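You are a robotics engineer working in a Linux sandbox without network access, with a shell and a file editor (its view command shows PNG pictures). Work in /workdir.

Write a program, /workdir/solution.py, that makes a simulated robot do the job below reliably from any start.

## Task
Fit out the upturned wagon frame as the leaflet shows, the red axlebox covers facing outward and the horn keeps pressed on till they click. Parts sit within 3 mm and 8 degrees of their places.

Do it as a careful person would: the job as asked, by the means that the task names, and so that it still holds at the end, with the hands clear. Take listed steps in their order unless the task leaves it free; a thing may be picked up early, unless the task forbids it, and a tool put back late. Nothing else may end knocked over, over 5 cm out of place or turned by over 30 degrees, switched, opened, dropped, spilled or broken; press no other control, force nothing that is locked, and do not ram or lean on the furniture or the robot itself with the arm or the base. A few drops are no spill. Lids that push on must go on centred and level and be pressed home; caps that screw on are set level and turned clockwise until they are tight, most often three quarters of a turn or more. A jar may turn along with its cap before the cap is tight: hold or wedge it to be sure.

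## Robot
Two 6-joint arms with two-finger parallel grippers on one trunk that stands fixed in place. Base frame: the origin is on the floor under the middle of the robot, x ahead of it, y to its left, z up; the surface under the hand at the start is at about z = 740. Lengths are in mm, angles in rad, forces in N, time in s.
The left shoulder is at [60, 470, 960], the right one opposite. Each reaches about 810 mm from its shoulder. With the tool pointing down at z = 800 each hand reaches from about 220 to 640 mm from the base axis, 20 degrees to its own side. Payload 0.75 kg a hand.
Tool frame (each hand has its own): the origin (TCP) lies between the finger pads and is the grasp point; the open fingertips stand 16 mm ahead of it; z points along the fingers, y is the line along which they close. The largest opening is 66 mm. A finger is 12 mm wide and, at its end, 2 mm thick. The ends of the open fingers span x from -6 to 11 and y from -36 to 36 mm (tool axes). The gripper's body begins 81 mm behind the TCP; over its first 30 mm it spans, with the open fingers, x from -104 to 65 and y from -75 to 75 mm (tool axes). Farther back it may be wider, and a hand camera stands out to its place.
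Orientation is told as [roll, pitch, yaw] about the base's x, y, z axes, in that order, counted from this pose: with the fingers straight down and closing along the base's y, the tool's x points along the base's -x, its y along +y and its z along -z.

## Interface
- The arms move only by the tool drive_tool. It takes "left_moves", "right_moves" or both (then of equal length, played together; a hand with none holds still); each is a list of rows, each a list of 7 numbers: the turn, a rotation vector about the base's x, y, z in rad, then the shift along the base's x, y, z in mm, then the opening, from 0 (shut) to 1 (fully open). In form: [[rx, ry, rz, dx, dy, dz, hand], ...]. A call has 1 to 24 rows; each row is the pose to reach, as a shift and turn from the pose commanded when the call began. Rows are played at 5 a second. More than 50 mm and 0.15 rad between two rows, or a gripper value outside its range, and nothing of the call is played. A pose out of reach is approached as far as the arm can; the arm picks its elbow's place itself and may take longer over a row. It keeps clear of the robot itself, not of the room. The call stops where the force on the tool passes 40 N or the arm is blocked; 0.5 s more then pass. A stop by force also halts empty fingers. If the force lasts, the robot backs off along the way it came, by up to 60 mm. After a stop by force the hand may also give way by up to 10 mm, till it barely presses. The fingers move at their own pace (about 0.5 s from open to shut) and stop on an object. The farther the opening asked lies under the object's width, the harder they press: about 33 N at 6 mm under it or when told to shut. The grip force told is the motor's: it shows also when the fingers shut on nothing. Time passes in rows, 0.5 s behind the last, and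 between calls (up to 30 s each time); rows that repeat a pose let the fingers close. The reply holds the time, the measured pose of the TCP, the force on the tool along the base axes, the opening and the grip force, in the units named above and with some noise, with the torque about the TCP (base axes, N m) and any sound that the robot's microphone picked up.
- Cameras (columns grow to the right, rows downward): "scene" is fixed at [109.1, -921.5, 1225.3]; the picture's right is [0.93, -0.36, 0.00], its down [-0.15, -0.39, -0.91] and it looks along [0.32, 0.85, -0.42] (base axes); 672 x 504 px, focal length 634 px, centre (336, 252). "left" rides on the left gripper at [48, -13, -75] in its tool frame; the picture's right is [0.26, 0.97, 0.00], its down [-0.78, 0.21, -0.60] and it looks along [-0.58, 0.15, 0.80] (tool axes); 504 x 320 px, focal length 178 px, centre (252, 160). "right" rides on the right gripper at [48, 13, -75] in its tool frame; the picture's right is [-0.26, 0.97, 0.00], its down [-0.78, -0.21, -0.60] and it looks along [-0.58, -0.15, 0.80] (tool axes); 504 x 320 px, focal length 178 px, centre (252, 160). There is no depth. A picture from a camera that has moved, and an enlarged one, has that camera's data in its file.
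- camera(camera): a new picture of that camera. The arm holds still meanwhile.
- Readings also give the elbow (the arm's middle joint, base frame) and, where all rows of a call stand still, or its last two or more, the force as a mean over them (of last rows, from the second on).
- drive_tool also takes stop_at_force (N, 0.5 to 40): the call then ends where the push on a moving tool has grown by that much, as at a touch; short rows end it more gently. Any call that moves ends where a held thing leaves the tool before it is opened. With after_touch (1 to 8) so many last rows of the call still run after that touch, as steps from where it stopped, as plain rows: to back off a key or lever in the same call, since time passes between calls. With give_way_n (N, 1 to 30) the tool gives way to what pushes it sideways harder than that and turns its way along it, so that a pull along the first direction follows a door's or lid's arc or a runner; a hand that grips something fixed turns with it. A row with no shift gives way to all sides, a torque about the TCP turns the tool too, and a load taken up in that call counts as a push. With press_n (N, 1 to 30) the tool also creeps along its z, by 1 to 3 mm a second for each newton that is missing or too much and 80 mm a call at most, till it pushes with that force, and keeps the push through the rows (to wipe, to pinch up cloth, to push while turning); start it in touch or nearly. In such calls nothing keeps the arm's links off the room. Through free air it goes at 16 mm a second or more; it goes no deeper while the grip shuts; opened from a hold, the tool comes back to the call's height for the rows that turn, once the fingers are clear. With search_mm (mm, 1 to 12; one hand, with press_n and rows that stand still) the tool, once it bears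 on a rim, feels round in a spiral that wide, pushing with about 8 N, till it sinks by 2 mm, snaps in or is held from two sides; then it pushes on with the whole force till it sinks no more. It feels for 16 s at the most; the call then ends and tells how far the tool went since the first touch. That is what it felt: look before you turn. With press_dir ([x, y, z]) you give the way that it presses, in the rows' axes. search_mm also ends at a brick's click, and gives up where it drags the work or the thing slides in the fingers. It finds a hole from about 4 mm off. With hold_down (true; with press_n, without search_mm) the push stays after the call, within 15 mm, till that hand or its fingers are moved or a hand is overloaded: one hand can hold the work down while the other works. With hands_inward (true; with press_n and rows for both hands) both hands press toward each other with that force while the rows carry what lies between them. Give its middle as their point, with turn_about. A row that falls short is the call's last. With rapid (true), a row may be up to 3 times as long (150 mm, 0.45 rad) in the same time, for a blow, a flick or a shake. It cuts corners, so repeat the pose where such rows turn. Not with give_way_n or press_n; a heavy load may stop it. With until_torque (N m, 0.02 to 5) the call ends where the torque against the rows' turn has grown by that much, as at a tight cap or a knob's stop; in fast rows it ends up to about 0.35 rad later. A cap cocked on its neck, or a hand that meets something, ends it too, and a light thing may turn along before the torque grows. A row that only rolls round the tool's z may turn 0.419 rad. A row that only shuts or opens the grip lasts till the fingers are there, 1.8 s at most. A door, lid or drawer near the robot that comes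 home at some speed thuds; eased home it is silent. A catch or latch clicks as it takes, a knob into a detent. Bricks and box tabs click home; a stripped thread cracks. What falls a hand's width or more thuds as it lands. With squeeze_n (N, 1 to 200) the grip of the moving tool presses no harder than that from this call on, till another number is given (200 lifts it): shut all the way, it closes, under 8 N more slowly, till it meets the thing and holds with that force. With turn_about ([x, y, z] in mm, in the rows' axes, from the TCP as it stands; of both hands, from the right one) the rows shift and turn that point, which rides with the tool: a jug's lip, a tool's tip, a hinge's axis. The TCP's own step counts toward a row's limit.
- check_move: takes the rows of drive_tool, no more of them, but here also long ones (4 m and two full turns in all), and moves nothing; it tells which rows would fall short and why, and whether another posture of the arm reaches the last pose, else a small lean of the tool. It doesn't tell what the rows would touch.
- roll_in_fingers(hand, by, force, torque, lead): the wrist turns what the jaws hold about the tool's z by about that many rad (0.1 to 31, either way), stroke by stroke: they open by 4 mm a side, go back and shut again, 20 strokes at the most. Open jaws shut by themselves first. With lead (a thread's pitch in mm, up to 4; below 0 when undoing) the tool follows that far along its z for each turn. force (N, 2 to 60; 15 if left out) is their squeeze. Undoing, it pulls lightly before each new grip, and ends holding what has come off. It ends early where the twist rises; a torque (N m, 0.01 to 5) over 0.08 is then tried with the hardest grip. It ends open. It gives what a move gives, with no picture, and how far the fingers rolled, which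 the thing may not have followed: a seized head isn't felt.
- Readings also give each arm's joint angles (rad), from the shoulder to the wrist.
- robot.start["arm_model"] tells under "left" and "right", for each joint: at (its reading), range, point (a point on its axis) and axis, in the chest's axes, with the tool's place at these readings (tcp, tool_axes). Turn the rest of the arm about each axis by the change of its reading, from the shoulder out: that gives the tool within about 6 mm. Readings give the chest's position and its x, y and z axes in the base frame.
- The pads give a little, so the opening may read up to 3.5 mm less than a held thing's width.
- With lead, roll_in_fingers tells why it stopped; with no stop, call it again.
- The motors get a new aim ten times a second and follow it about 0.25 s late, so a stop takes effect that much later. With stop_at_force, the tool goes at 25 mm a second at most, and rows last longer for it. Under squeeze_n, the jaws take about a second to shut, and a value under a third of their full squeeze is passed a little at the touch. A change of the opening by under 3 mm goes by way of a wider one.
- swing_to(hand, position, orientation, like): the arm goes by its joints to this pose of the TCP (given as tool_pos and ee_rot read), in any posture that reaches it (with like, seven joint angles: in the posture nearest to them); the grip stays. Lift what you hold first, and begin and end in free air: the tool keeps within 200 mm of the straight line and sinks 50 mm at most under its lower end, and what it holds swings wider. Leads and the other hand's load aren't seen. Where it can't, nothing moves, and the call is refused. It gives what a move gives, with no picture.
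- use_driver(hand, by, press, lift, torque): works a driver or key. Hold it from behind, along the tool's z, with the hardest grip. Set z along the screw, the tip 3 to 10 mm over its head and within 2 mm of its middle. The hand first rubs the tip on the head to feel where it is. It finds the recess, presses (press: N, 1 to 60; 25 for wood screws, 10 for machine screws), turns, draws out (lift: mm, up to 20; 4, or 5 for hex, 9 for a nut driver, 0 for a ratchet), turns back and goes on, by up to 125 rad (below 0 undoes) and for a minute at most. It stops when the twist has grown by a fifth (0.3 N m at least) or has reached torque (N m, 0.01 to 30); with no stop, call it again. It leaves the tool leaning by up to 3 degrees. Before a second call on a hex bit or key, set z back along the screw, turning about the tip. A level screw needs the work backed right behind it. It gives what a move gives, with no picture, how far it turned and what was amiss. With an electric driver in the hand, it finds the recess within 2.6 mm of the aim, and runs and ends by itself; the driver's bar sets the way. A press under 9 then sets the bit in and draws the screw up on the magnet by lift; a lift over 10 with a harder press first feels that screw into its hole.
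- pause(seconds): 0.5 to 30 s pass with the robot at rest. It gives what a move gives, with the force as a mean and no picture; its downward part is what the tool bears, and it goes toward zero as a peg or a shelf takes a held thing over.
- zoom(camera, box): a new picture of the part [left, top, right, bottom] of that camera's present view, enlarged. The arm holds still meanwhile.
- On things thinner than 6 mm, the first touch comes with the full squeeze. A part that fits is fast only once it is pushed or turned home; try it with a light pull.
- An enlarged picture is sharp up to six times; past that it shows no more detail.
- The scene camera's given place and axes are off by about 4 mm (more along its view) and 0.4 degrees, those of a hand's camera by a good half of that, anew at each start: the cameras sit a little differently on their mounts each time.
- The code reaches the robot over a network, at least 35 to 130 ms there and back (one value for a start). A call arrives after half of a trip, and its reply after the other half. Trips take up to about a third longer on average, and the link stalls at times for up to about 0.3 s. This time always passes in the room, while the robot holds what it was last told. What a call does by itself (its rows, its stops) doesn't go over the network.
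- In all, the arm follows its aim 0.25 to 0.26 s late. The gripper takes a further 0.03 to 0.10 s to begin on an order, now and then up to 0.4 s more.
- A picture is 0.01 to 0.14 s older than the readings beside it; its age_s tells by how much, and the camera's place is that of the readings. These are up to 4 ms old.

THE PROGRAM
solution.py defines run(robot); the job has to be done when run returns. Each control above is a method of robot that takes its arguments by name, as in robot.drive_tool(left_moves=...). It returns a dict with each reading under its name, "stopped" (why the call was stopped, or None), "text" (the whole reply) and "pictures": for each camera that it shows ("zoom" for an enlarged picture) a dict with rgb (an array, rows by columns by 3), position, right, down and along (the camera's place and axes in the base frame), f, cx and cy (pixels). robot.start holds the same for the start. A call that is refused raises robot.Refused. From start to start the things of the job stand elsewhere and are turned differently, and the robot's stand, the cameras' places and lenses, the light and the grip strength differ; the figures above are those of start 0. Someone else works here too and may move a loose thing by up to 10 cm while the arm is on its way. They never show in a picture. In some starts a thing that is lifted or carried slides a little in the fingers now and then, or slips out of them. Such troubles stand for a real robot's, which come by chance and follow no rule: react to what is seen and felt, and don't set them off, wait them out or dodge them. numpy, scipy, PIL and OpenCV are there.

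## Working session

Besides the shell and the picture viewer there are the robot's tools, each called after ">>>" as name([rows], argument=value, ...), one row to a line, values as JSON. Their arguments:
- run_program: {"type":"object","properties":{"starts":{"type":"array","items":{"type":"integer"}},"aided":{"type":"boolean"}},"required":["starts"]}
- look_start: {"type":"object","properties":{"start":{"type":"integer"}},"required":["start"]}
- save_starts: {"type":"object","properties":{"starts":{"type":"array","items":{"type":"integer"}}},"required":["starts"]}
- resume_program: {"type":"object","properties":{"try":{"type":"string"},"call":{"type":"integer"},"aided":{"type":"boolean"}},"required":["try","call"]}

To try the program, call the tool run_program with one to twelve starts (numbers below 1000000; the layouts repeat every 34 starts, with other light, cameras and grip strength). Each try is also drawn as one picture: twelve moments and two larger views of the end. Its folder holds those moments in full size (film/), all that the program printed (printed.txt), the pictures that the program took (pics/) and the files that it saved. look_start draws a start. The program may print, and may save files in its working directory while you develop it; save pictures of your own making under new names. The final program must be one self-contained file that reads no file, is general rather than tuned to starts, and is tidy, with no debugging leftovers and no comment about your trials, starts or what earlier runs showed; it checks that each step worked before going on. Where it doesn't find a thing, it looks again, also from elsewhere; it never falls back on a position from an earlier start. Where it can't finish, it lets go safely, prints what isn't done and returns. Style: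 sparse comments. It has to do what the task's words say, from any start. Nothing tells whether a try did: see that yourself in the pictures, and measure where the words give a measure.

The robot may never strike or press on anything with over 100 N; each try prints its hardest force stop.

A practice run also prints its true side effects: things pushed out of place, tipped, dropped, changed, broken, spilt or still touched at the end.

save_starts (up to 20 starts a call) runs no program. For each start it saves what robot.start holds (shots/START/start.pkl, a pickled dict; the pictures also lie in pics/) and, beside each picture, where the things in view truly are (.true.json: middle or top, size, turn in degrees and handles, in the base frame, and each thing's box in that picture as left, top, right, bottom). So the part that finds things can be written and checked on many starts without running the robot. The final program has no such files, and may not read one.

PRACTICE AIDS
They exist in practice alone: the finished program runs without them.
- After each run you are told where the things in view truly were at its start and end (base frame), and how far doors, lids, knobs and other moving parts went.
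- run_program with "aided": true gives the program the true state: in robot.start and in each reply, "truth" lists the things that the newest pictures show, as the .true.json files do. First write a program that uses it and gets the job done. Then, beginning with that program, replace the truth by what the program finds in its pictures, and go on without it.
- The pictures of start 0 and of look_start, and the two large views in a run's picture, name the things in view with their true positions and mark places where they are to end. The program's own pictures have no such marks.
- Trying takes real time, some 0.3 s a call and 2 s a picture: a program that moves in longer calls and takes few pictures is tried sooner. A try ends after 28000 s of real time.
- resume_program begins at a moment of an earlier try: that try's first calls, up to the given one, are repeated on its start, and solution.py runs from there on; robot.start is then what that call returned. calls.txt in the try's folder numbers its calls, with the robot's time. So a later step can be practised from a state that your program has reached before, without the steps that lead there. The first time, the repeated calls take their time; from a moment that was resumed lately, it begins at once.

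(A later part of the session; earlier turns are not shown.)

```bash
cd /workdir && cat src/h_worker.py src/i_grips.py
```

```text
# ---------------------------------------------------------------- moving about and looking

SPANS = {"spring": 50, "axlebox": 65, "keep": 80, "cylinder": 80, "buffer": 85, "wheelset": 180}


class Scout:
    """Moves the arms through free air and keeps the picture of the bench up to date."""

    def __init__(self, robot):
        self.robot = robot
        self.arms = [Arm(robot, "left"), Arm(robot, "right")]
        self.bench, self.busy = Bench(), self.arms[0]

    def room(self, arm, T, things):
        load = [at(arm.load.T, SKINS[arm.load.kind])] if arm.load else []
        return gap(at(T, np.vstack([PALM_SKIN, finger_skin(arm.width), *load])), things)

    def route(self, arm, goal):
        """The lowest way to the goal that stays clear of everything."""
        start, things = arm.T, self.bench.things()
        ends = [(T[:3, 3], self.room(arm, T, things) - 1.5) for T in (start, goal)]

        def clear(q):
            T = arm.forward(q + arm.offsets)
            return self.room(arm, T, things) >= min(16, *(room + 0.15 * norm(T[:3, 3] - p) for p, room in ends))

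        for height in (0, 70, 100, 130, 170, 220, 280):
            back = max(height - 170, 0) * X
            stops = [start] + [arm.drawn_in(shifted(T, (TABLE + height - T[2, 3]) * Z - back))
                               for T in (start, goal) if T[2, 3] < TABLE + height] + [goal]
            legs = [arm.path(a, b, 32, 7) for a, b in zip(stops, stops[1:])]
            if all(clear(q) for leg in legs for q in leg):
                return [q for leg in legs for q in leg + leg[-1:]][:-1]
        raise Trouble(f"no clear way for the {arm.name} arm")

    def park(self, arm):
        home = pose((290, 540 * arm.side, 1000), DOWN)
        if norm(arm.T[:3, 3] - home[:3, 3]) > 50:
            self.busy = arm
            arm.follow(self.route(arm, home))

    def go(self, arm, goal, opening=None):
        for other in self.arms:
            if other is not arm:
                self.park(other)
        self.busy = arm
        if opening and opening != arm.opening:
            arm.jaws(opening)
        arm.follow(self.route(arm, goal))

    def facing(self, arm, point, distance, turn=0.0, lean=0.0, sway=0.0):
        """A pose from which the camera sees the point beside the fingertips."""
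        R = about_z(heading(point - arm.shoulder)) @ rot([sway * DEG, -lean * DEG, 0]) @ about_z(turn * DEG) @ DOWN
        return pose(point - R @ (arm.mount[:3, 3] + distance * unit(np.array([-0.25, 0.06 * arm.side, 1]))), R)

    def face(self, arm, point, distance, turn=0.0, lean=0.0):
        for more, tilt in sorted(itertools.product((0, 50, 100), range(-20, 65, 4)),
                                 key=lambda option: option[0] + abs(option[1] - lean)):
            T = self.facing(arm, point, distance + more, turn, tilt)
            if arm.reaches(T, 15) and self.room(arm, T, self.bench.things()) > 18:
                return self.go(arm, T)
        raise Trouble(f"the {arm.name} camera can't get there")

    def viewpoint(self, arm, point, distance, earlier=(), without=None):
        """A pose near the present one with a free sight of the point, well apart from earlier views."""
        options, things = [], self.bench.things(without)
        for more, turn, lean, sway in itertools.product((0, 50, 110), (0, 50, -50, 100, -100), (-12, 0, 15, 30, 45),
                                                        (0, 20, -20, 35, -35)):
            T = self.facing(arm, point, distance + more, turn, lean, sway)
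            if arm.reaches(T, 10):
                sight = at(T, arm.mount[:3, 3]) - point
                alike = sum(max(0, 42 * DEG - angle(sight, view.eye - point)) for view in earlier)
                options.append((6 * alike + 2 * angle(sight, Z) ** 2 + 0.4 * norm(arm.joints(T) - arm.q) + more / 50, T))
        marks, best = point + circle(7, 4, 6), (np.inf, None)
        for cost, T in sorted(options, key=lambda option: option[0]):
            if cost < best[0] and self.room(arm, T, things) > 15:
                eye = at(T, arm.mount[:3, 3])
                hidden = np.any([shape.hides(at(inv(place), eye), at(inv(place), marks)) for shape, place in things], 0)
                best = min(best, (cost + 3 * hidden.mean(), T), key=lambda option: option[0])
        if best[1] is None:
            raise Trouble(f"the {arm.name} camera can't get there")
        return best[1]

    def sight_frame(self, arm):
        """Looks for the frame before the arm is calibrated."""
        for x, y, turn in ((490, 0, 40), (480, 140, 20), (480, -140, 60), (400, 0, 0), (580, 0, 40)):
            self.face(arm, np.array([x, y, TABLE]), 400, turn * arm.side, 20)
            picture = arm.look().source
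            arm.gains = white_balance(picture["rgb"])
            view = arm.view(picture)
            found = spot_frame([view], strewn(8000, (520, 0, TABLE), (230, 320, 10)), 1.0)
            if found.score > 0.6 and found.count > 350:
                return view, found
        raise Trouble("the wagon frame is not to be seen")

    def calibrate(self):
        """Finds the cameras' mounts and the joints' offsets from views of the frame."""
        sightings, targets = [], {}
        for arm in self.arms:
            first, found = self.sight_frame(arm)
            views, readings, fingers = [first], [], []
            for distance, turn, lean in ((260, 0, 25), (230, -70, 0), (300, 0, 0), (230, 75, 0), (300, 130, 0)):
                self.face(arm, found.T[:3, 3] + 30 * Z, distance, turn * arm.side, lean)
                readings.append(arm.rest(1.0))
                views.append(arm.look())
                if abs(turn) < 100:
                    fingers.append(arm.look(first.centre - [0, 10], 2.5))
            fit_told(arm, readings, views[1:])
            if fit_mount(arm, fingers).score < 0.8:
                raise Trouble(f"the {arm.name} fingers are not to be seen")
            if found.T[:3, 0] @ targets.setdefault("frame", found.T)[:3, 0] < 0:
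                found.T = found.T @ pose(R=about_z(np.pi))
            for k, old in enumerate(views):
                view = arm.view(old.source)
                guesses = scatter(np.array([targets["frame"] if k else found.T] * 300), 5, 1)
                sightings.append((arm, view, "frame", spot_frame([view], guesses, 0.5)))
                misses = fit_offsets(sightings, targets)
        if (misses > 15).sum() > 1 or max(abs(arm.offsets[0]) for arm in self.arms) > 4.5 * DEG:
            raise Trouble("the views of the frame don't agree")
        self.bench.frame = targets["frame"]
        return [sighting[:2] for sighting in sightings]

    def recalibrate(self, shots):
        """Refines the calibration with the boards, which lie at other reaches than the frame."""
        targets = {"frame": self.bench.frame, **self.bench.boards}
        for _ in range(2):
            sightings = []
            for arm, old in shots:
                view = arm.view(old.source)
                for name, shape in (("frame", FRAME), (arm.name, BOARD)):
                    if norm(view.eye - targets[name][:3, 3]) < 480:
                        found = fit(shape, targets[name], [view], prior=belief(3, 0.5), reaches=(4, 2))
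                        if found.score > 0.6 and found.count > 60:
                            sightings.append((arm, view, name, found))
            fit_offsets(sightings, targets)
        self.bench.frame, self.bench.boards = targets.pop("frame"), targets

    def sweep(self, arm, vary=0.0):
        """Pictures of this arm's half of the table: whole ones and enlarged ones."""
        whole, enlarged = [], []
        for x, y, lean in ((350, 120, 0), (455, 150, 0), (540, 180, 6), (600, 220, 20),
                           (600, 420, 20), (550, 420, 3), (455, 420, 0), (350, 400, 0)):
            dx, dy, turn = RANDOM.uniform(-1, 1, 3) * vary * (45, 60, 0.5)
            self.go(arm, arm.drawn_in(pose((x + dx, (y + dy) * arm.side, 1015), rot([0, -lean * DEG, turn]) @ DOWN)), OPEN)
            whole.append(arm.look())
            enlarged += [arm.look((u, 0), 2) for u in (0, whole[0].size[0])]
        return [(arm, view) for view in whole], [(arm, view) for view in enlarged]

    def map_fixtures(self, whole):
        bench, views = self.bench, [view for _, view in whole]
        for arm in {arm for arm, _ in whole}:
            board = spot_board([view for by, view in whole if by is arm], arm.side)
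            if board is not None:
                bench.boards[arm.name] = board
        if bench.leaflet is None:
            bench.leaflet, bench.outline = spot_leaflet(views), table_outline(views)
        if bench.leaflet is None or len(bench.boards) < 2:
            raise Trouble("the boards or the leaflet are not to be seen")

    def nearest(self, point):
        return min(self.arms, key=lambda arm: norm(point - arm.shoulder) + 60 * arm.side)

    def inspect(self, kinds, T, arm=None):
        """Looks at a spot from two or more sides and notes the part that is there."""
        bench, point, views = self.bench, T[:3, 3], []
        arm = arm or self.nearest(point)
        span = max(SPANS[kind] for kind in kinds)
        others = bench.known()
        while len(views) < 4:
            self.go(arm, self.viewpoint(arm, point, 150 + 0.4 * span, views), OPEN)
            views.append(arm.look_at(point, span))
            if len(views) < 2:
                continue
            if "wheelset" in kinds:
                kind, found = "wheelset", refit("wheelset", T, views[-2:], others, belief((4, 4, 2), (1, 1, 4)), 0.2)
            else:
                kind, found = locate(kinds, views[-2:], point, bench, others)
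            trace("inspect", kind, found.score, found.T[:3, 3], angle(found.T[:3, 2], Z) / DEG)
            if found.score > 0.55:
                return bench.add(kind, found.T)
            if kind is None and len(views) > 2:
                break
        return None

    def survey(self, arms, shots=None, vary=0.0):
        """Looks over the table for all parts whose place isn't known."""
        bench, whole, enlarged = self.bench, [], []
        for arm in arms:
            more = self.sweep(arm, vary)
            whole, enlarged = whole + more[0], enlarged + more[1]
        if shots:
            self.map_fixtures(whole)
            self.recalibrate(shots + whole)
        views = [arm.view(view.source) for arm, view in enlarged]
        for T in spot_wheelsets(views, bench) if bench.missing("wheelset") else ():
            if clearance(T[None, :3, 3], bench.loose()) > 5:
                self.inspect(("wheelset",), T)
        cells, votes = clues(views, bench)
        while True:
            spots = []
            for family, kinds in enumerate(FAMILIES):
                own = votes[..., family]
                for _ in range(sum(max(bench.missing(kind), 0) for kind in kinds)):
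                    if own.max() > 0.33:
                        near = norm(cells - cells.reshape(-1, 3)[own.argmax()], axis=2) < (15, 22, 32)[family]
                        blobs = ndimage.label(near & (own > 0.5 * own.max()))[0]
                        spots.append((cells[blobs == blobs.flat[own.argmax()]].mean(0), kinds))
                        own[near] = 0
            if not spots:
                return
            for point, kinds in sorted(spots, key=lambda spot: -spot[0][1]):
                if clearance(point[None], bench.loose()) > 2:
                    self.inspect(kinds, pose(point))
# ---------------------------------------------------------------- choosing grips

TIP = np.array([3.4, 0, 16])


class Grip:
    """The tool's pose on a part: the fingers close along an axis and reach past a point by some depth."""

    def __init__(self, point, closing, tilt, depth, width, cost=0.0):
        along = rot(tilt * DEG * closing) @ -Z
        R = np.c_[np.cross(closing, along), closing, along]
        self.T, self.width, self.cost = pose(point - R @ (TIP - depth * Z), R), width, cost
        self.point = np.array(point, float)


def spins(step, flips):
    return np.array([pose(R=about_z(a * DEG) @ rot(flip * DEG * X)) for a in range(0, 360, step) for flip in flips])


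def touch(tilt):
    """The tool's pose on a buffer as the shut fingers meet its head."""
    T = Grip(0 * Z, Y, tilt, 1, 0).T
    points = at(T, finger_skin(4))
    return shifted(T, (SHAPES["buffer"].high[2] - points[norm(points[:, :2], axis=1) < 12, 2].min()) * Z)


TOUCHES = np.array([touch(s * tilt) for s in (1, -1) for tilt in range(45, 120, 12)])
ANY_TILT = range(-180, 180, 9)
GRIPS = {
    "spring": [Grip(0 * Z, Y, tilt, depth, 11.5, cost)
               for tilt in range(-90, 91, 9) for depth, cost in ((5, 0), (3, 0.5), (1.5, 1.5))],
    "cylinder": [Grip(z * Z, Y, tilt, 4.5, 32, cost) for tilt in ANY_TILT for z, cost in ((1, 0), (4, 0.4))],
    "axlebox": [Grip(1.3 * Y, s * closing, tilt, depth, width, cost) for closing, width in ((Y, 18.6), (X, 27))
                for s in (1, -1) for tilt in ANY_TILT for depth, cost in ((5.5, 0), (3, 0.8))],
    "keep": [Grip(z * Z, closing, tilt, depth, width, cost) for closing, width in ((Y, 12), (X, 44))
             for tilt in ANY_TILT for z, depth, cost in ((1, 4, 0), (1.5, 3, 0.5), (1, 1, 1.5), (0, 1.5, 1.5))],
    "buffer": [Grip(z * Z, Y, s * (90 + tilt), 5, 16, (tilt / 15) ** 2 + cost) for z, cost in ((2, 0), (4.5, 0.2))
               for s in (1, -1) for tilt in (-45, -30, -15, -8, 0, 8, 15, 30, 45)],
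    "wheelset": [Grip(0 * Z, Y, 90 + tilt, 10, 12) for tilt in (-16, -8, 0, 8, 16)],
}
SYMMETRIES = {"spring": spins(15, (0, 180)), "cylinder": spins(15, (0,)), "axlebox": spins(360, (0,)),
              "keep": spins(180, (0,)), "buffer": spins(6, (0,)), "wheelset": spins(6, (0, 180))}
ROUND = ("spring", "cylinder", "buffer", "wheelset")


def matched(kind, T, place):
    """The pose that fills the place and is turned least from T."""
    if kind in ROUND:
        axis = place[:3, 2] * (-1 if kind in ("spring", "wheelset") and place[:3, 2] @ T[:3, 2] < 0 else 1)
        return pose(place[:3, 3], rot(unit(np.cross(T[:3, 2], axis)) * angle(T[:3, 2], axis)) @ T[:3, :3])
    return max(place @ SYMMETRIES[kind], key=lambda option: option[:3, 0] @ T[:3, 0])


class Stand:
    """A pose of the tool at a part, and how far the fingers open there."""

    def __init__(self, cost=np.inf, T=None, opening=OPEN):
        self.cost, self.T, self.opening = cost, T, opening
        self.place = None


class Plan:
    def __init__(self, cost=np.inf, arm=None, part=None, grip=None, pick=None, put=None):
        self.cost, self.arm, self.part, self.grip, self.pick, self.put = cost, arm, part, grip, pick, put


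def snugness(T, width, things):
    """A cost for how little room the hand has, and how far to open it."""
    best, shut = (np.inf, OPEN), at(T, finger_skin(width - 1))
    if gap(at(T, PALM_SKIN), things, 8) > 5:
        for slack, more in ((14, 0), (8, 0.4), (5, 1.5)):
            room = gap(at(T, finger_skin(width + slack)), things, 4)
            if room > 0.6:
                best = min(best, (more + 0.7 * max(0, 2.9 - room) ** 2, width + slack))
            if not -3.5 < room < 2.5:
                break
    room = min(clearance(shut + up * Z, things, 4) for up in (5, 17, 29)) if best[0] < np.inf else 0
    return (best[0] + max(0, 3.8 - room) ** 2 if room > 1.2 else np.inf), best[1]


def best_stand(arm, poses, costs, widths, things, limit, approach=0 * Z):
    best = Stand()
    for i in np.argsort(costs):
        if costs[i] >= min(best.cost, limit):
            break
        if arm.reaches(poses[i], 3) and all(arm.reaches(shifted(poses[i], by)) for by in (40 * Z, approach)):
            cost, opening = snugness(poses[i], widths[i], things)
            if costs[i] + cost < best.cost:
                best = Stand(costs[i] + cost, poses[i], opening)
    return best


def plan_move(arm, part, goals, bench, whim, penalties=0.0, care=1.0, limit=25.0, approach=0 * Z):
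    """The best way for an arm to bring a part to one of the goals with a single grip. Whim lets chance have a say."""
    starts, skews = part.T @ SYMMETRIES[part.kind], np.zeros(len(SYMMETRIES[part.kind]))
    if part.kind not in ROUND:
        skews = np.repeat([0, 13, -13, 26, -26], len(starts)) * DEG
        starts = pose(part.middle) @ turns(np.outer(skews, Z)) @ pose(-part.middle) @ np.tile(starts, (5, 1, 1))
    options, things = [], bench.things(part)
    dislikes = (skews / (8 * DEG)) ** 2 + RANDOM.uniform(0, whim, len(starts))
    penalties = penalties + RANDOM.uniform(0, whim, len(goals))
    for grip in GRIPS[part.kind]:
        picks, puts = starts @ grip.T, goals @ grip.T
        first = arm.strain(picks) + dislikes + 3 * picks[:, 2, 1] ** 2
        second = care * arm.strain(puts) + penalties
        options.append((grip.cost + first.min() + second.min(initial=np.inf), grip, picks, first, puts, second))
    best = Plan()
    for least, grip, picks, first, puts, second in sorted(options, key=lambda option: option[0]):
        spare = min(best.cost, limit) - least
        if not spare > 0:
            break
        put = best_stand(arm, puts, second, np.full(len(puts), grip.width), things, second.min() + spare, approach)
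        pick = best_stand(arm, picks, first, grip.width + 28 * abs(skews), things,
                          first.min() + spare + second.min() - put.cost)
        if grip.cost + pick.cost + put.cost < best.cost:
            best = Plan(grip.cost + pick.cost + put.cost, arm, part, grip, pick, put)
            put.place = put.T @ inv(grip.T)
    return best
```

```bash
cd /workdir && cat src/i_room.py exp/log.py exp/full.py build.py
```

```text
# ---------------------------------------------------------------- choosing places on the table

def rim(x, y, step=16):
    return mirrored(lattice(np.arange(x, 0, -step), y, 0), lattice(x, np.arange(y, 0, -step), 0))


FOOTPRINT = np.vstack([rim(END, 78), mirrored(lattice(142, 0, 0))])
BUFFER_ROOM = lattice(0, (-14, 14), (3, 21, 39, 57))  # in a buffer's axes; the last two rows for bringing it in
HEADSTOCK, TRAIL = 119.0, 270.0
TOW_GRIPS = {end: np.array([Grip(np.array([end * HEADSTOCK, y, 26]), s * X, tilt, 10, 12).T
                            for tilt in range(-45, 46, 9) for y in (18, -18) for s in (1, -1)]) for end in (1, -1)}


def spread(poses, points):
    """The points under each of many poses."""
    return points @ poses[:, :3, :3].transpose(0, 2, 1) + poses[:, None, :3, 3]


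def towed(frames, ends, shifts):
    """Where the frames get to when one headstock is drawn along a line and the other end trails."""
    axes = frames[:, :3, 0] * ends[:, None]
    askew = wrap(heading(axes.T) - heading(shifts.T))
    out = turns(np.outer(2 * np.arctan(np.tan(askew / 2) * np.exp(-norm(shifts, axis=1) / TRAIL)) - askew, Z)) @ frames
    out[:, :3, 3] = frames[:, :3, 3] + shifts + HEADSTOCK * (axes - out[:, :3, 0] * ends[:, None])
    return out


def tow_path(frame, end, shift):
    shares = np.linspace(0, 1, 2 + int(norm(shift) / 7))
    return towed(np.array([frame] * len(shares)), np.full(len(shares), end), np.outer(shares, shift))


def beside(frames, points):
    """How far each point lies from the room that the wagon takes up in each pose."""
    local = abs(spread(np.linalg.inv(frames), points)[..., :2])
    return np.minimum(*(norm(np.maximum(local - half, 0), axis=2) for half in ((END, 78), (165, 58))))


def in_the_way(bench, path):
    rooms = {part: beside(path, at(part.T, part.shape.bounds)).min(1) for part in bench.parts
             if not (part.kind == "wheelset" or part.stays or bench.carries(part))}
    return [part for part, room in rooms.items() if room[1:].min() < min(24, room[0] + 0.1) or room[-1] < 32]


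@cache
def leans(kind, index):
    """For each way that the tool can lean as it fills a place: a cost, and its position and axis on the frame."""
    if index:
        mirror = np.diag([*np.where(PLACES[kind][index][:2, 3] < 0, -1, 1), 1, 1])
        return [(cost, mirror @ T) for cost, T in leans(kind, 0)]
    frame, best = pose(TABLE * Z), {}
    things = [(FRAME, frame)] + [(SHAPES[other], frame @ T) for other in ORDER[:ORDER.index(kind)] for T in PLACES[other]]
    for grip in sorted(GRIPS[kind], key=lambda grip: grip.cost):
        for T in PLACES[kind][0] @ SYMMETRIES[kind] @ grip.T:
            lean = tuple(np.round(6 * T[:2, 2]))
            least = best.get(lean, (5,))[0]
            if T[2, 2] < -0.65 and grip.cost < least - 0.3:
                cost = grip.cost + snugness(frame @ T, grip.width, things)[0]
                if cost < least:
                    best[lean] = cost, T
    return list(best.values())


def effort(frames, arm, kind, index):
    """How awkward it is to fill a place, for each of many poses of the frame."""
    way, stops = way_in(kind, PLACES[kind][index]), (0, HOVER[kind] + 10) if kind == "buffer" else (0,)
    return np.min([cost + np.max([arm.strain(frames @ shifted(T, -back * way)) for back in stops], 0)
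                   for cost, T in leans(kind, index)], 0)


def efforts(frames, bench, arms, kind, index):
    """The same for each arm, with the cost of passing the parts on to it."""
    middles = np.array([part.middle for part in bench.parts if part.kind == kind] or [bench.frame[:3, 3]])
    giver, relay = min(arms, key=lambda arm: norm(middles - arm.shoulder)), np.inf if kind == "wheelset" else 11
    costs = np.array([effort(frames, arm, kind, index) + (0 if arm is giver else min(remoteness(arm, middles).max(), relay))
                      for arm in arms])
    if kind == "buffer":
        room = bench.room(spread(frames, at(PLACES[kind][index], BUFFER_ROOM))).min(1)
        costs += (np.maximum(10 - room, 0) / 3) ** 2
    return costs


def room_on_table(bench):
    """A function that tells for many poses of the frame how much room some points on it have."""
    cells = np.stack(np.meshgrid(np.arange(100, 900, 4.0), np.arange(-600, 600, 4.0), [TABLE]), -1)[:, :, 0]
    rooms = [bench.room(cells), bench.inside(cells) + 45, cells[..., 0] - TRUNK + 30]
    rooms += [norm((cells - part.middle)[..., :2], axis=2) - 30 for part in bench.parts if part.stays]
    room = np.float32(np.min(rooms, 0))
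    return lambda frames, points: sample(room, (spread(frames, points) - cells[0, 0])[..., :2] / 4).min(1)


def tow_tree(bench, arms, passable, count=9000, depth=9):
    """Poses that a few tows can bring the frame to, what each costs, and its tows as rows of end and shift."""
    grips = {end: [grip for grip in TOW_GRIPS[end][::2] if snugness(bench.frame @ grip, 20, bench.wagon())[0] < 6]
             for end in (1, -1)}
    middles = np.array([part.middle for part in bench.parts])
    frames, costs, cleared, legs = bench.frame[None], np.zeros(1), np.zeros((1, len(middles)), bool), np.zeros((1, depth, 4))
    for _ in range(depth):
        sectors = (heading(frames[:, :2, 0].T) / 0.25 + 13).astype(int)
        rarity = 1 / np.bincount(sectors)[sectors]
        origins, ends = RANDOM.choice(len(frames), count, p=rarity / rarity.sum()), RANDOM.choice((1, -1), count)
        shifts = RANDOM.choice(circle(1, 0, 360), count) * RANDOM.triangular(20, 50, 250, (count, 1))
        stops = np.array([towed(frames[origins], ends, share * shifts) for share in np.linspace(0, 1, 6)])
        sound = np.all([passable(stop) for stop in stops[1:]], 0)
        origins, ends, shifts, stops = origins[sound], ends[sound], shifts[sound], stops[:, sound]
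        strain = np.full(len(ends), np.inf)
        for arm, (end, own) in itertools.product(arms, ((1, ends > 0), (-1, ends < 0))):
            for grip in grips[end]:
                strain[own] = np.minimum(strain[own], np.maximum(*(arm.strain(stop @ grip) for stop in stops[::5, own])))
        met = cleared[origins] | np.any([beside(stop, middles) < 40 for stop in stops[1::2]], 0)
        toll = 1.2 + 0.12 * len(bench.fitted) + norm(shifts, axis=1) / 200 + 0.4 * strain + 0.7 * (met ^ cleared[origins]).sum(1)
        route = np.concatenate([legs[origins, 1:], np.c_[ends, shifts][:, None]], 1)
        frames, costs, cleared, legs = (np.concatenate(pair) for pair in
                                        ((frames, stops[-1]), (costs, costs[origins] + toll), (cleared, met), (legs, route)))
        order = np.argsort(costs)[:np.isfinite(costs).sum()]
        cells = np.c_[frames[order, :2, 3] / 16, heading(frames[order, :2, 0].T) / (7 * DEG)].round()
        best = order[np.unique(cells, axis=0, return_index=True)[1]]
        frames, costs, cleared, legs = frames[best], costs[best], cleared[best], legs[best]
    return frames, costs, legs


def tow_plans(bench, arms, burden):
    """Series of tows that lessen the burden of the frame's pose, the best first: for each tow the end and the path."""
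    def cost(poses):
        W = spread(poses, body)
        return (burden(poses) + (np.maximum(85 + at(inv(bench.leaflet), W)[..., 0].max(1), 0) / 30) ** 2
                + 3 * ((np.maximum(60 - bench.inside(W), 0) / 30) ** 2).mean(1))

    room, buffer = room_on_table(bench), BUFFER_ROOM[BUFFER_ROOM[:, 2] < 30]
    body = np.vstack([FOOTPRINT] + [at(PLACES[kind][i], buffer) for kind, i in bench.fitted if kind == "buffer"])
    margin = min(room(bench.frame[None], body)[0] - 1, 8)
    frames, tolls, legs = tow_tree(bench, arms, lambda poses: room(poses, body) > margin)
    tolls = np.where(tolls > 0, tolls + 1 + (np.maximum(16 - room(frames, body), 0) / 6) ** 2, np.inf)
    best = np.argsort(tolls + cost(frames))[:80]
    errors = scatter(np.array([np.eye(4)] * 5), (4, 4, 0), (0, 0, 2.5))
    outcomes = frames[best, None] @ np.concatenate([errors, np.linalg.inv(errors)])
    gains = cost(bench.frame[None]) - tolls[best] - cost(outcomes.reshape(-1, 4, 4)).reshape(len(best), -1).mean(1)
    for i in best[np.argsort(-gains)[:(gains > 0).sum()]]:
        tows = []
        for end, *shift in legs[i][legs[i, :, 0] != 0]:
            tows.append((int(end), tow_path(tows[-1][1][-1] if tows else bench.frame, end, np.array(shift))))
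        yield tows


def remoteness(arm, points):
    """How awkward it is for an arm to grip something at each of the points."""
    across = np.cross(unit((points - arm.shoulder) * [1, 1, 0]), Z)
    tools = np.array([turns(across * lean * DEG) @ pose(R=DOWN) for lean in (0, 15, 30, 45)])
    tools[..., :3, 3] = points + 20 * Z
    return np.min([arm.strain(leaning) for leaning in tools], 0)


def set_down_poses(bench, part, giver, arm, index, frames):
    """Poses on the table, clear of these poses of the frame, and how awkward it would be for the arm to go on from each."""
    kind, cells = part.kind, table_grid(bench.height, 0, 20).reshape(-1, 3)
    if kind == "wheelset":
        poses = [T @ spin for T in bench.stalls if clearance(at(T, SKINS[kind]), bench.loose(part)) > 8 for spin in spins(24, (0, 180))]
        return np.reshape(poses, (-1, 4, 4)), np.full(len(poses), 10.0)
    room = np.min([shape.distance(at(inv(T), cells + 14 * Z), 200) for shape, T in bench.fixtures()[2:] + bench.loose(part)]
                  + [beside(frames, cells).min(0) - 15, bench.inside(cells) - 25, abs(bench.off_boards(cells)) + 32], 0)
    room -= norm(part.shape.hull, axis=1).max()
    costs = 1.5 * remoteness(arm, cells) + 0.3 * remoteness(giver, cells)
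    costs += norm(cells - part.middle, axis=1) / 300 + (np.maximum(60 - room, 0) / 25) ** 2
    costs[(room < 36) | (cells[:, 0] < TRUNK + 70)] = np.inf
    stances = np.array([pose(-(part.shape.hull @ R[2]).min() * Z, about_z(a * DEG) @ R) for R in CUBE for a in range(0, 90, 15)])
    stances = stances[stances[:, 2, 3] < max(18, stances[:, 2, 3].min() + 1)]
    last = min(leans(kind, index), key=lambda lean: min(lean[0] + arm.strain(frames[-1:] @ lean[1])[0], 20) + lean[1][2, 2])[1]
    grips = SYMMETRIES[kind] @ inv(PLACES[kind][index]) @ last
    poses, penalties = [], []
    while len(poses) < 12 and np.isfinite(costs.min()):
        spot = cells[costs.argmin()]
        poses.append(pose(spot) @ stances)
        direct = arm.strain((poses[-1][:, None] @ grips).reshape(-1, 4, 4)).reshape(len(stances), -1).min(1)
        halfway = poses[-1].copy()
        halfway[:, :3, 2] = -unit(1.01 * Z + stances[:, :3, 2])
        penalties.append(costs.min() + np.minimum(1.5 * direct, 11 + np.minimum(arm.strain(halfway), 5) + 9 * (stances[:, 2, 2] < -0.5)))
        costs[norm(cells - spot, axis=1) < 70] = np.inf
    return np.reshape(poses, (-1, 4, 4)), np.ravel(penalties)
import pickle, time, traceback
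np.set_printoptions(precision=2,suppress=True,linewidth=170)
LOG=[]
class Logged:
    def __init__(s,robot):
        s.r=robot; s.start=robot.start; s.Refused=robot.Refused; s.n=0; s.last=dict(robot.start); s.truth=robot.start.get('truth')
        LOG.append(dict(n=0,name='start',args={},rep={k:v for k,v in robot.start.items() if k!='pictures'}))
    def __getattr__(s,name):
        def call(**a):
            t=time.time(); s.n+=1
            r=getattr(s.r,name)(**a)
            if 'left_tool_pos' in r or 'right_tool_pos' in r: s.last={**s.last,**r}
            if r.get('truth'): s.truth=r['truth']
            LOG.append(dict(n=s.n,name=name,args=a,dt=time.time()-t,rep={k:v for k,v in r.items() if k not in('pictures','text') and (k!='truth' or name in('camera','zoom'))},last={k:v for k,v in s.last.items() if k not in('pictures','arm_model','truth','text')},pics={c:{k:v for k,v in p.items() if k!='rgb'} for c,p in r.get('pictures',{}).items()}))
            return r
        return call
def run(robot):
    try: main(Logged(robot))
    finally: pickle.dump(LOG,open('log.pkl','wb'))
_look=Arm.look
def look(self,*a,**k):
    v=_look(self,*a,**k)
    LOG[-1].update(arm=self.name,q=v.q,cam=v.T,tool=self.T,width=self.width,gains=self.gains,tag=TAG[0],stack=[f.name for f in traceback.extract_stack()[-5:-1]])
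    return v
Arm.look=look
TAG=[None]
R_=[None]
def trace(*a):
    r=R_[0]; f=lambda x:'%.2f'%x if isinstance(x,(float,np.floating)) else '['+' '.join('%.1f'%y for y in x)+']' if isinstance(x,np.ndarray) else str(x)
    s='%d %.0fs '%(r.n,r.last['time_s'])+' '.join(map(f,a))
    if a[0]=='TROUBLE' and not isinstance(a[1],Trouble): s+=' !! '+' < '.join('%s:%d'%(f.name,f.lineno) for f in traceback.extract_tb(a[1].__traceback__)[::-1])
    open('trace.txt','a').write(s+'\n')
    if LOUD[0]: print(s)
LOUD=[False]
def run(robot):
    R_[0]=Logged(robot)
    try: main(R_[0])
    finally: pickle.dump(LOG,open('log.pkl','wb')); print('cpu %.0f rss %d'%(time.process_time(),__import__('resource').getrusage(0).ru_maxrss//1024))
def save(J,name):
    B=J.bench
    pickle.dump(dict(n=J.robot.n,own={k:v for k,v in J.__dict__.items() if k not in('robot','arms','bench','busy','start0','mishaps')},busy=J.arms.index(J.busy),start=getattr(J,'start0',J.robot.start),arms=[{k:(v if k!='load' else v and (v.kind,v.T)) for k,v in A.__dict__.items() if k not in('robot','reply')} for A in J.arms],
        bench={**B.__dict__,'parts':[{k:v for k,v in p.__dict__.items() if k!='shape'} for p in B.parts]}),open(name+'.pkl','wb'))
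    trace('saved',name)
def restore(cls,r,fn):
    S=pickle.load(open('/workdir/runs/'+fn+'.pkl','rb')); now=r.start; r.start=S['start']; J=cls(r); J.start0=S['start']; r.n=S['n']
    for A,d in zip(J.arms,S['arms']):
        A.__dict__.update(d); A.load=A.load and Part(*A.load[:2])
    J.__dict__.update(S.get('own',dict(surveyed=True))); J.busy=J.arms[S.get('busy',1)]; J.bench.__dict__.update(S['bench']); P=[]
    for d in J.bench.parts: P.append(Part(d['kind'],d['T'])); P[-1].__dict__.update(d)
    J.bench.parts=P; J.bench.stalls=J.bench.stalls or [p.T for p in P if p.kind=="wheelset"]
    return J
def tr(r,name):
    t=r.truth; t=t['things'] if isinstance(t,dict) else t
    F=[x for x in t if x['name']=='wagon frame'][0]; T=on_table(*F['centre'][:2],F['yaw']*DEG)
    print('  TRUE',F['centre'],F['yaw'],[(at(inv(T),x['centre']).round(1).tolist(),x['tilt'],x['foot_top_z']) for x in t if name in x['name'] and norm(at(inv(T),x['centre']))<170])
heard=lambda A:[(k,v) for k,v in A.reply.items() if k not in('text','truth','pictures','stopped','time_s') and not k.startswith(('left','right','chest'))] or ''
def choose(J,A,kind):
    B=J.bench
    i=min(range(len(PLACES[kind])),key=lambda i:norm((B.frame@PLACES[kind][i])[:3,3]-A.shoulder)); place=PLACES[kind][i]
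    plans=[plan_move(A,p,B.frame@place@SYMMETRIES[kind],B) for p in B.parts if p.kind==kind]; plan=min(plans,key=lambda p:p.cost)
    print(kind,np.round([p.cost for p in plans],1),'tilts %.0f %.0f'%(angle(plan.pick.T[:3,2],-Z)/DEG,angle(plan.put.T[:3,2],-Z)/DEG))
    return i,place,plan
_step=Fitter.step
def step(J):
    if J.surveyed: save(J,'S%d'%J.robot.n)
    _step(J)
Fitter.step=step
def report(r):
    T=open('trace.txt').read().splitlines()
    print('; '.join(l.replace('TROUBLE ','')[:70] for l in T if 'TROUBLE' in l)[:700])
def main(r):
    J=restore(Fitter,r,RESUME) if RESUME else Fitter(r)
    if not RESUME: J.start0={**r.start,'pictures':{k:{**p,'rgb':np.zeros_like(p['rgb'])[:,:,:1].repeat(3,2)} for k,p in r.start['pictures'].items() if k!='scene'}}
    try: J.work()
    finally: report(r)
RESUME=None
import sys,glob
src=[open(f).read().rstrip()+'\n' for f in sorted(glob.glob('/workdir/src/*.py'))]
src+=[open(f).read() for f in sys.argv[1:]]
open('/workdir/solution.py','w').write('\n\n'.join(src))
```

```bash
cd /workdir && cat src/c_vision.py src/e_calibration.py
```

```text
# ---------------------------------------------------------------- fitting shapes to pictures

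def chroma(rgb):
    c = np.log(rgb + 4)
    return c[..., 0] - c[..., 1], c[..., 2] - c[..., 1]


def white_balance(rgb):
    """Gains that give the bench and the boards their usual hues."""
    rgb = cv2.GaussianBlur(np.asarray(rgb, np.float32), (0, 0), 1.0)
    a, b = chroma(rgb)
    bench = (a < 0) & (b < -0.07) & (rgb[..., 1] > 50)
    if bench.sum() < 2000:
        return np.ones(3)
    return np.exp([-0.19 - np.median(a[bench]), 0, -0.19 - np.median(b[bench])])


PAINTS = {
    "green": lambda a, b, v: (a < -0.07) & (b < -0.08) & (b > 1.4 * a - 0.15) & (v > 32),
    "wood": lambda a, b, v: (a > 0.07) & (b < -0.08) & (a - b < 0.7) & (abs(b + 1.15 * a) < 0.13) & (v > 45),
    "red": lambda a, b, v: (a > 0.42) & (a + 1.15 * b > 0.3),
    "bronze": lambda a, b, v: (a > 0) & (b < 0.1 * a - 0.42) & (a + 1.15 * b < 0.3) & (v > 14),
    "blue": lambda a, b, v: (b > 0.12) & (b - a > 0.3 + 4 / (v + 4)),
    "grey": lambda a, b, v: (abs(a) < 0.13) & (b > -0.06) & (b < 0.27) & (v > 35),
    "white": lambda a, b, v: (abs(a) < 0.12) & (abs(b) < 0.1) & (v > 140),
    "black": lambda a, b, v: (abs(a) < 0.2) & (b > -0.09) & (b - a < 0.3) & (v < 115) | (v < 30) & (abs(b - a) < 0.4),
}


class View:
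    def __init__(self, picture, T=None, fingers=(), gains=1.0):
        self.source, self.gains = picture, np.float32(gains)
        self.f = picture["f"]
        self.centre = np.array([picture["cx"], picture["cy"]]) - 0.5
        self.size = np.array(picture["rgb"].shape[1::-1])
        self.T = camera_pose(picture) if T is None else T
        self.fingers = fingers

    def seen_from(self, T):
        return View(self.source, T, (), self.gains)

    @property
    def rgb(self):
        return np.float32(self.source["rgb"]) * self.gains

    @property
    @lru_cache(maxsize=4)
    def smooth(self):
        return cv2.GaussianBlur(self.rgb, (0, 0), 0.7)

    @property
    @lru_cache(maxsize=2)
    def hues(self):
        rgb = cv2.GaussianBlur(self.rgb, (0, 0), 1.0)
        return *chroma(rgb), rgb[..., 1]

    @cached_property
    def free(self):
        return ~self.covered(self.fingers, 1.5)

    def covered(self, things, grow=0.0, before=2000.0, step=4):
        """The pixels behind which these things lie, up to some distance."""
        pixels = np.stack(np.meshgrid(*(np.arange(step / 2, n + step / 2, step) for n in self.size)), -1)
        far = self.eye + before * unit(self.rays(pixels.reshape(-1, 2)))
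        mask = np.zeros(len(far), bool)
        for shape, T in things:
            mask |= shape.hides(at(inv(T), self.eye), at(inv(T), far), grow)
        return np.kron(mask.reshape(pixels.shape[:2]), np.ones((step, step), bool))[:self.size[1], :self.size[0]]

    @lru_cache(maxsize=24)
    def mask(self, paints):
        return np.any([PAINTS[paint](*self.hues) for paint in paints.split()], 0) & self.free

    @lru_cache(maxsize=32)
    def gap(self, paints):
        """Each pixel's distance from these paints."""
        return cv2.distanceTransform(np.uint8(~self.mask(paints)), cv2.DIST_L2, 3)

    @property
    def eye(self):
        return self.T[:3, 3]

    def project(self, points):
        c = (points - self.eye) @ self.T[:3, :3]
        return self.centre + self.f * c[..., :2] / np.maximum(c[..., 2:], 1e-3)

    def rays(self, pixels):
        xy = (np.asarray(pixels, float) - self.centre) / self.f
        return xy @ self.T[:3, :2].T + self.T[:3, 2]

    def on_level(self, pixels, z):
        rays = self.rays(pixels)
        return self.eye + rays * ((z - self.eye[2]) / np.minimum(rays[..., 2:], -1e-3))

    def shows(self, pixels, margin=0):
        return ((pixels >= margin) & (pixels <= self.size - 1 - margin)).all(-1)

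    def sees(self, pixels):
        x, y = np.moveaxis(np.clip(pixels + 0.5, 0, self.size - 1).astype(int), -1, 0)
        return self.shows(pixels) & self.free[y, x]


def camera_pose(picture):
    u, _, vt = np.linalg.svd(np.array([picture[k] for k in ("right", "down", "along")]).T)
    return pose(picture["position"], u @ vt)


def sample(image, pixels):
    pixels = np.asarray(pixels, np.float32)
    return cv2.remap(image, pixels[..., 0], pixels[..., 1], cv2.INTER_LINEAR, borderMode=cv2.BORDER_REPLICATE)


def visible_edges(shape, T, view, blockers=(), gap=3.0):
    """Edge points (in the shape's axes) that the view shows, and their normals in the picture."""
    eye = at(inv(T), view.eye)
    i, P = shape.outline(eye)
    u = view.project(at(T, P))
    run = view.project(at(T, P + shape.along[i] * shape.length[i, None])) - u
    keep = np.flatnonzero(view.shows(u, 3) & (shape.rank[i] * gap < norm(run, axis=1)))
    for other, place, grow in [(*finger, 0.8) for finger in view.fingers] + list(blockers):
        back = inv(place)
        keep = keep[~other.hides(at(back, view.eye), at(back @ T, P[keep]), grow)]
    keep = keep[~shape.hides(eye, P[keep])]
    return P[keep], unit(run[keep]) @ [[0, 1], [-1, 0]]


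def find_edges(view, u, normal, reach):
    """The strongest steps of colour across each point: offsets in pixels and weights."""
    s = np.arange(-np.ceil(reach) - 2, np.ceil(reach) + 2.1, 0.5 if reach < 6 else 1.0)
    line = u[:, None] + normal[:, None] * s[:, None]
    side = (normal @ [[0, 1], [-1, 0]])[:, None] * 1.3
    profile = (sample(view.smooth, line - side) + sample(view.smooth, line) + sample(view.smooth, line + side)) / 3
    ds = s[1] - s[0]
    g = norm(profile[:, 2:] - profile[:, :-2], axis=2) / (2 * ds)
    a, b, c = g[:, :-2], g[:, 1:-1], g[:, 2:]
    offset = s[2:-2] + ds * np.clip((a - c) / np.minimum(2 * (a - 2 * b + c), -1e-6), -0.5, 0.5)
    level = 2.0 + 0.04 * profile[:, 2:-2].mean(2)
    weight = np.where((b > a) & (b >= c), b ** 2 / (b ** 2 + (2 * level) ** 2) * (b > 0.6 * level), 0)
    best = np.argsort(-weight, axis=1)[:, :4]
    return np.take_along_axis(offset, best, 1), np.take_along_axis(weight, best, 1)


def belief(mm, degrees, axes=np.eye(3)):
    """Information matrix of a pose that is known this well along the given axes."""
    A = np.kron(np.eye(2), axes)
    return A @ np.diag(np.r_[np.ones(3) * mm, np.ones(3) * degrees * DEG] ** -2.0) @ A.T


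class Fit:
    def __init__(self, T, score=0.0, count=0, info=np.zeros((6, 6))):
        self.T, self.score, self.count, self.info = T, score, count, info


def slopes(view, points, normal):
    """How many pixels the points go along the normals for a millimetre along each axis."""
    c = (points - view.eye) @ view.T[:3, :3]
    depth = -(normal * c[..., :2]).sum(-1, keepdims=True) / c[..., 2:]
    return np.concatenate([normal + 0 * depth, depth], -1) * (view.f / c[..., 2:]) @ view.T[:3, :3].T


def fit(shape, T, views, blockers=(), prior=belief(30, 20), reaches=(8, 4, 2), anchor=None, gap=3.0, slack=0.001):
    """Moves the shape till its edges lie on those of the pictures. The score is the share that does.
    Each picture may be shifted by about slack degrees."""
    anchor = T if anchor is None else anchor
    shifts = np.zeros((len(views), 2))
    stiffness = np.repeat([(slack * DEG * view.f) ** -2 for view in views], 2)
    for reach in reaches:
        found = []
        for k, view in enumerate(views):
            P, normal = visible_edges(shape, T, view, blockers, gap)
            if len(P) > 3:
                u = view.project(at(T, P)) + shifts[k]
                found.append((k, P, normal, u, *find_edges(view, u, normal, reach)))
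        if not found:
            return Fit(T)
        for sigma in np.geomspace(0.6 * reach, max(0.25 * reach, 0.6), 5):
            info, matched = np.diag(np.r_[np.zeros(6), stiffness]), []
            pull = np.r_[prior @ step_to(T, anchor), -stiffness * shifts.ravel()]
            for k, P, normal, u, offset, weight in found:
                W = at(T, P)
                miss = offset - ((views[k].project(W) + shifts[k] - u) * normal).sum(1)[:, None]
                w = weight * np.exp(-0.5 * (miss / sigma) ** 2)
                matched.append((np.minimum(3 * weight, 1) * np.exp(-0.5 * miss ** 2)).max(1))
                w /= w.sum(1, keepdims=True) + 0.15
                d = slopes(views[k], W, normal)
                J = np.c_[d, np.cross(W - T[:3, 3], d), np.kron(np.eye(len(views))[k], normal)]
                info += J.T * w.sum(1) @ J / (2 * sigma) ** 2
                pull += J.T @ (w * miss).sum(1) / (2 * sigma) ** 2
            step = np.linalg.solve(info + np.pad(prior, (0, shifts.size)), pull)
            T, shifts = moved(T, step[:6]), shifts + step[6:].reshape(-1, 2)
    matched = np.concatenate(matched)
    return Fit(T, matched.mean(), len(matched), info[:6, :6])


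AROUND = circle(1, 0, 32)[:, :2]


def extent(view, mask, hidden=None):
    """How far the mask reaches in each direction, and where that is its true end."""
    y, x = np.nonzero(mask)
    if len(x) < 30:
        return np.zeros(len(AROUND)), np.zeros(len(AROUND))
    reach = np.c_[x, y] @ AROUND.T
    shown = np.pad((view.free if hidden is None else ~hidden)[1:-1, 1:-1], 1)
    shown = cv2.erode(np.uint8(shown), np.ones((7, 7)))
    last = reach.argmax(0)
    return reach.max(0) + 0.3, np.float64(shown[y[last], x[last]])


def fit_outline(shape, poses, views, extents, prior, rounds=8):
    """Fits many poses at once to the extents of the shape's masks. Gives them and their mean misses in mm."""
    anchors, poses = poses, poses.copy()
    for scale in np.geomspace(5, 0.3, rounds):
        info = np.tile(prior, (len(poses), 1, 1))
        back = Rotation.from_matrix(anchors[:, :3, :3] @ poses[:, :3, :3].transpose(0, 2, 1)).as_rotvec()
        pull = np.c_[(anchors - poses)[:, :3, 3], back] @ prior
        arms = shape.hull @ poses[:, :3, :3].transpose(0, 2, 1)
        cost, count = 3.0, 1.0
        for view, (reach, valid) in zip(views, extents):
            reached = view.project(arms + poses[:, None, :3, 3]) @ AROUND.T
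            arm = np.take_along_axis(arms, reached.argmax(1)[..., None], 1)
            d = slopes(view, arm + poses[:, None, :3, 3], AROUND)
            miss = (reach - reached.max(1)) / norm(d, axis=2)
            J = np.concatenate([unit(d), np.cross(arm, unit(d))], 2)
            weighted = J.transpose(0, 2, 1) * (valid / (scale ** 2 + miss ** 2))[:, None]
            info, pull = info + weighted @ J, pull + (weighted @ miss[..., None])[..., 0]
            cost, count = cost + np.minimum(abs(miss), 3) @ valid, count + valid.sum()
        step = np.linalg.solve(info, pull[..., None])[..., 0]
        poses[:, :3, :3] = turns(step[:, 3:])[:, :3, :3] @ poses[:, :3, :3]
        poses[:, :3, 3] += step[:, :3]
    return poses, cost / count


def turns(vectors):
    """Poses for many rotation vectors at once."""
    poses = np.tile(np.eye(4), (len(vectors), 1, 1))
    poses[:, :3, :3] = Rotation.from_rotvec(vectors).as_matrix()
    return poses


def scatter(poses, mm, degrees):
    out = turns(RANDOM.normal(size=(len(poses), 3)) * degrees * DEG) @ poses
    out[:, :3, 3] = poses[:, :3, 3] + RANDOM.normal(size=(len(poses), 3)) * mm
    return out


def strewn(count, middle, extent, yaws=(-np.pi, np.pi)):
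    poses = turns(RANDOM.uniform(*yaws, (count, 1)) * Z)
    poses[:, :3, 3] = middle + RANDOM.uniform(-1, 1, (count, 3)) * extent
    return poses


def search(cost, poses, mm, degrees, rounds=12, size=400):
    """Breeds the poses of least cost. Gives the best one and its cost."""
    for k in range(rounds):
        best = poses[np.argsort(cost(poses))[:max(size // (5 + 4 * k), 4)]]
        shrink = 0.78 ** k * RANDOM.uniform(0.3, 1.3, (size, 1))
        poses = np.concatenate([best, scatter(best[np.arange(size) % len(best)], shrink * mm, shrink * degrees)])
    costs = cost(poses)
    return poses[costs.argmin()], costs.min()


def paint_cost(views, marks, mm):
    """How far, on average and as a share of mm, points that should show certain paints are from them."""
    def cost(poses):
        total = np.zeros(len(poses))
        for paints, points in marks.items():
            W = np.einsum("hij,nj->hni", poses[:, :3, :3], points) + poses[:, None, :3, 3]
            miss, seen = np.full(W.shape[:2], 0.004), np.full(W.shape[:2], 0.01)
            for view in views:
                u = view.project(W)
                shown = view.sees(u)
                gap = sample(view.gap(paints), u) * ((W - view.eye) @ view.T[:3, 2]) / view.f
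                miss += shown * np.sqrt(np.clip(gap / mm, 0, 1))
                seen += shown
            total += (miss / seen).mean(1) / len(marks)
        return total
    return cost
# ---------------------------------------------------------------- calibration

TABLE = 740.0


def on_table(x, y, yaw):
    return pose((x, y, TABLE), about_z(yaw))


def fit_told(arm, readings, views):
    """The told places of the camera and of the tool differ by one shift in the room and one on the hand."""
    rows = np.vstack([np.c_[np.eye(3), T[:3, :3]] for T in readings] + [0.15 * np.eye(3, 6)])
    gaps = np.ravel([view.source["position"] - T[:3, 3] for T, view in zip(readings, views)] + [0 * Z])
    both = np.linalg.lstsq(rows, gaps, rcond=None)[0]
    arm.told_shift, arm.told_mount = both[:3], pose(both[3:], arm.told_mount[:3, :3])


def fit_mount(arm, views):
    """Finds where the camera sits on the hand from the outline of the open fingers."""
    tips = Shape([(at(T, shape.solids[0].corners), "black") for shape, T in fingers_at(np.eye(4), OPEN)])
    tips.round[:] = True
    tips.rank[tips.P[:, 2] < -24] = np.inf
    views = [view.seen_from(arm.told_mount) for view in views]
    prior, home = belief(3, 0.1), np.eye(4)
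    best = Fit(home)
    for shift in sorted(itertools.product((-4, 0, 4), repeat=3), key=norm):
        found = fit(tips, pose(shift), views, prior=prior, reaches=(14, 9, 5, 3, 2), anchor=home, gap=5)
        best = max(best, found, key=lambda f: f.score)
        if best.score > 0.94:
            break
    arm.mount = arm.finger_mount = inv(best.T) @ arm.told_mount
    return best


def fit_offsets(sightings, targets):
    """Sets the joints' offsets so that the sightings (arm, view, target's name, fit) agree on things flat on the table.
    Corrects the targets' poses too, and tells how far off each sighting remains."""
    arms, names = list(dict.fromkeys(s[0] for s in sightings)), list(dict.fromkeys(s[2] for s in sightings))
    floor = np.diag(np.r_[[0.2] * 3, [0.07 * DEG] * 3] ** 2)
    scales = [np.linalg.inv(np.linalg.cholesky(np.linalg.inv(s[3].info + belief(50, 50)) + floor)) for s in sightings]

    def unpack(x):
        for arm, own in zip(arms, x[:8 * len(arms)].reshape(-1, 8)):
            arm.offsets = own[:6].copy()
            arm.mount = pose(12 * Z, rot([*own[6:], 0])) @ pose(-12 * Z) @ arm.finger_mount
        targets.update({name: on_table(*place) for name, place in zip(names, x[8 * len(arms):].reshape(-1, 3))})

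    def misses(x):
        unpack(x)
        out = [scale @ step_to(found.T, view.T @ inv(arm.forward(view.q + arm.offsets) @ arm.mount) @ targets[name])
               for (arm, view, name, found), scale in zip(sightings, scales)]
        return np.r_[np.ravel(out), x[:8 * len(arms)] / np.tile([1, 1, 1, 3, 3, 3, 0.2, 0.2], len(arms)) / DEG]

    start = np.r_[np.ravel([[*arm.offsets, 0, 0] for arm in arms]),
                  np.ravel([[*targets[name][:2, 3], heading(targets[name][:, 0])] for name in names])]
    result = least_squares(misses, start, x_scale="jac", loss="soft_l1", f_scale=2, ftol=1e-4)
    return norm(misses(result.x)[:6 * len(sightings)].reshape(-1, 6), axis=1)
```

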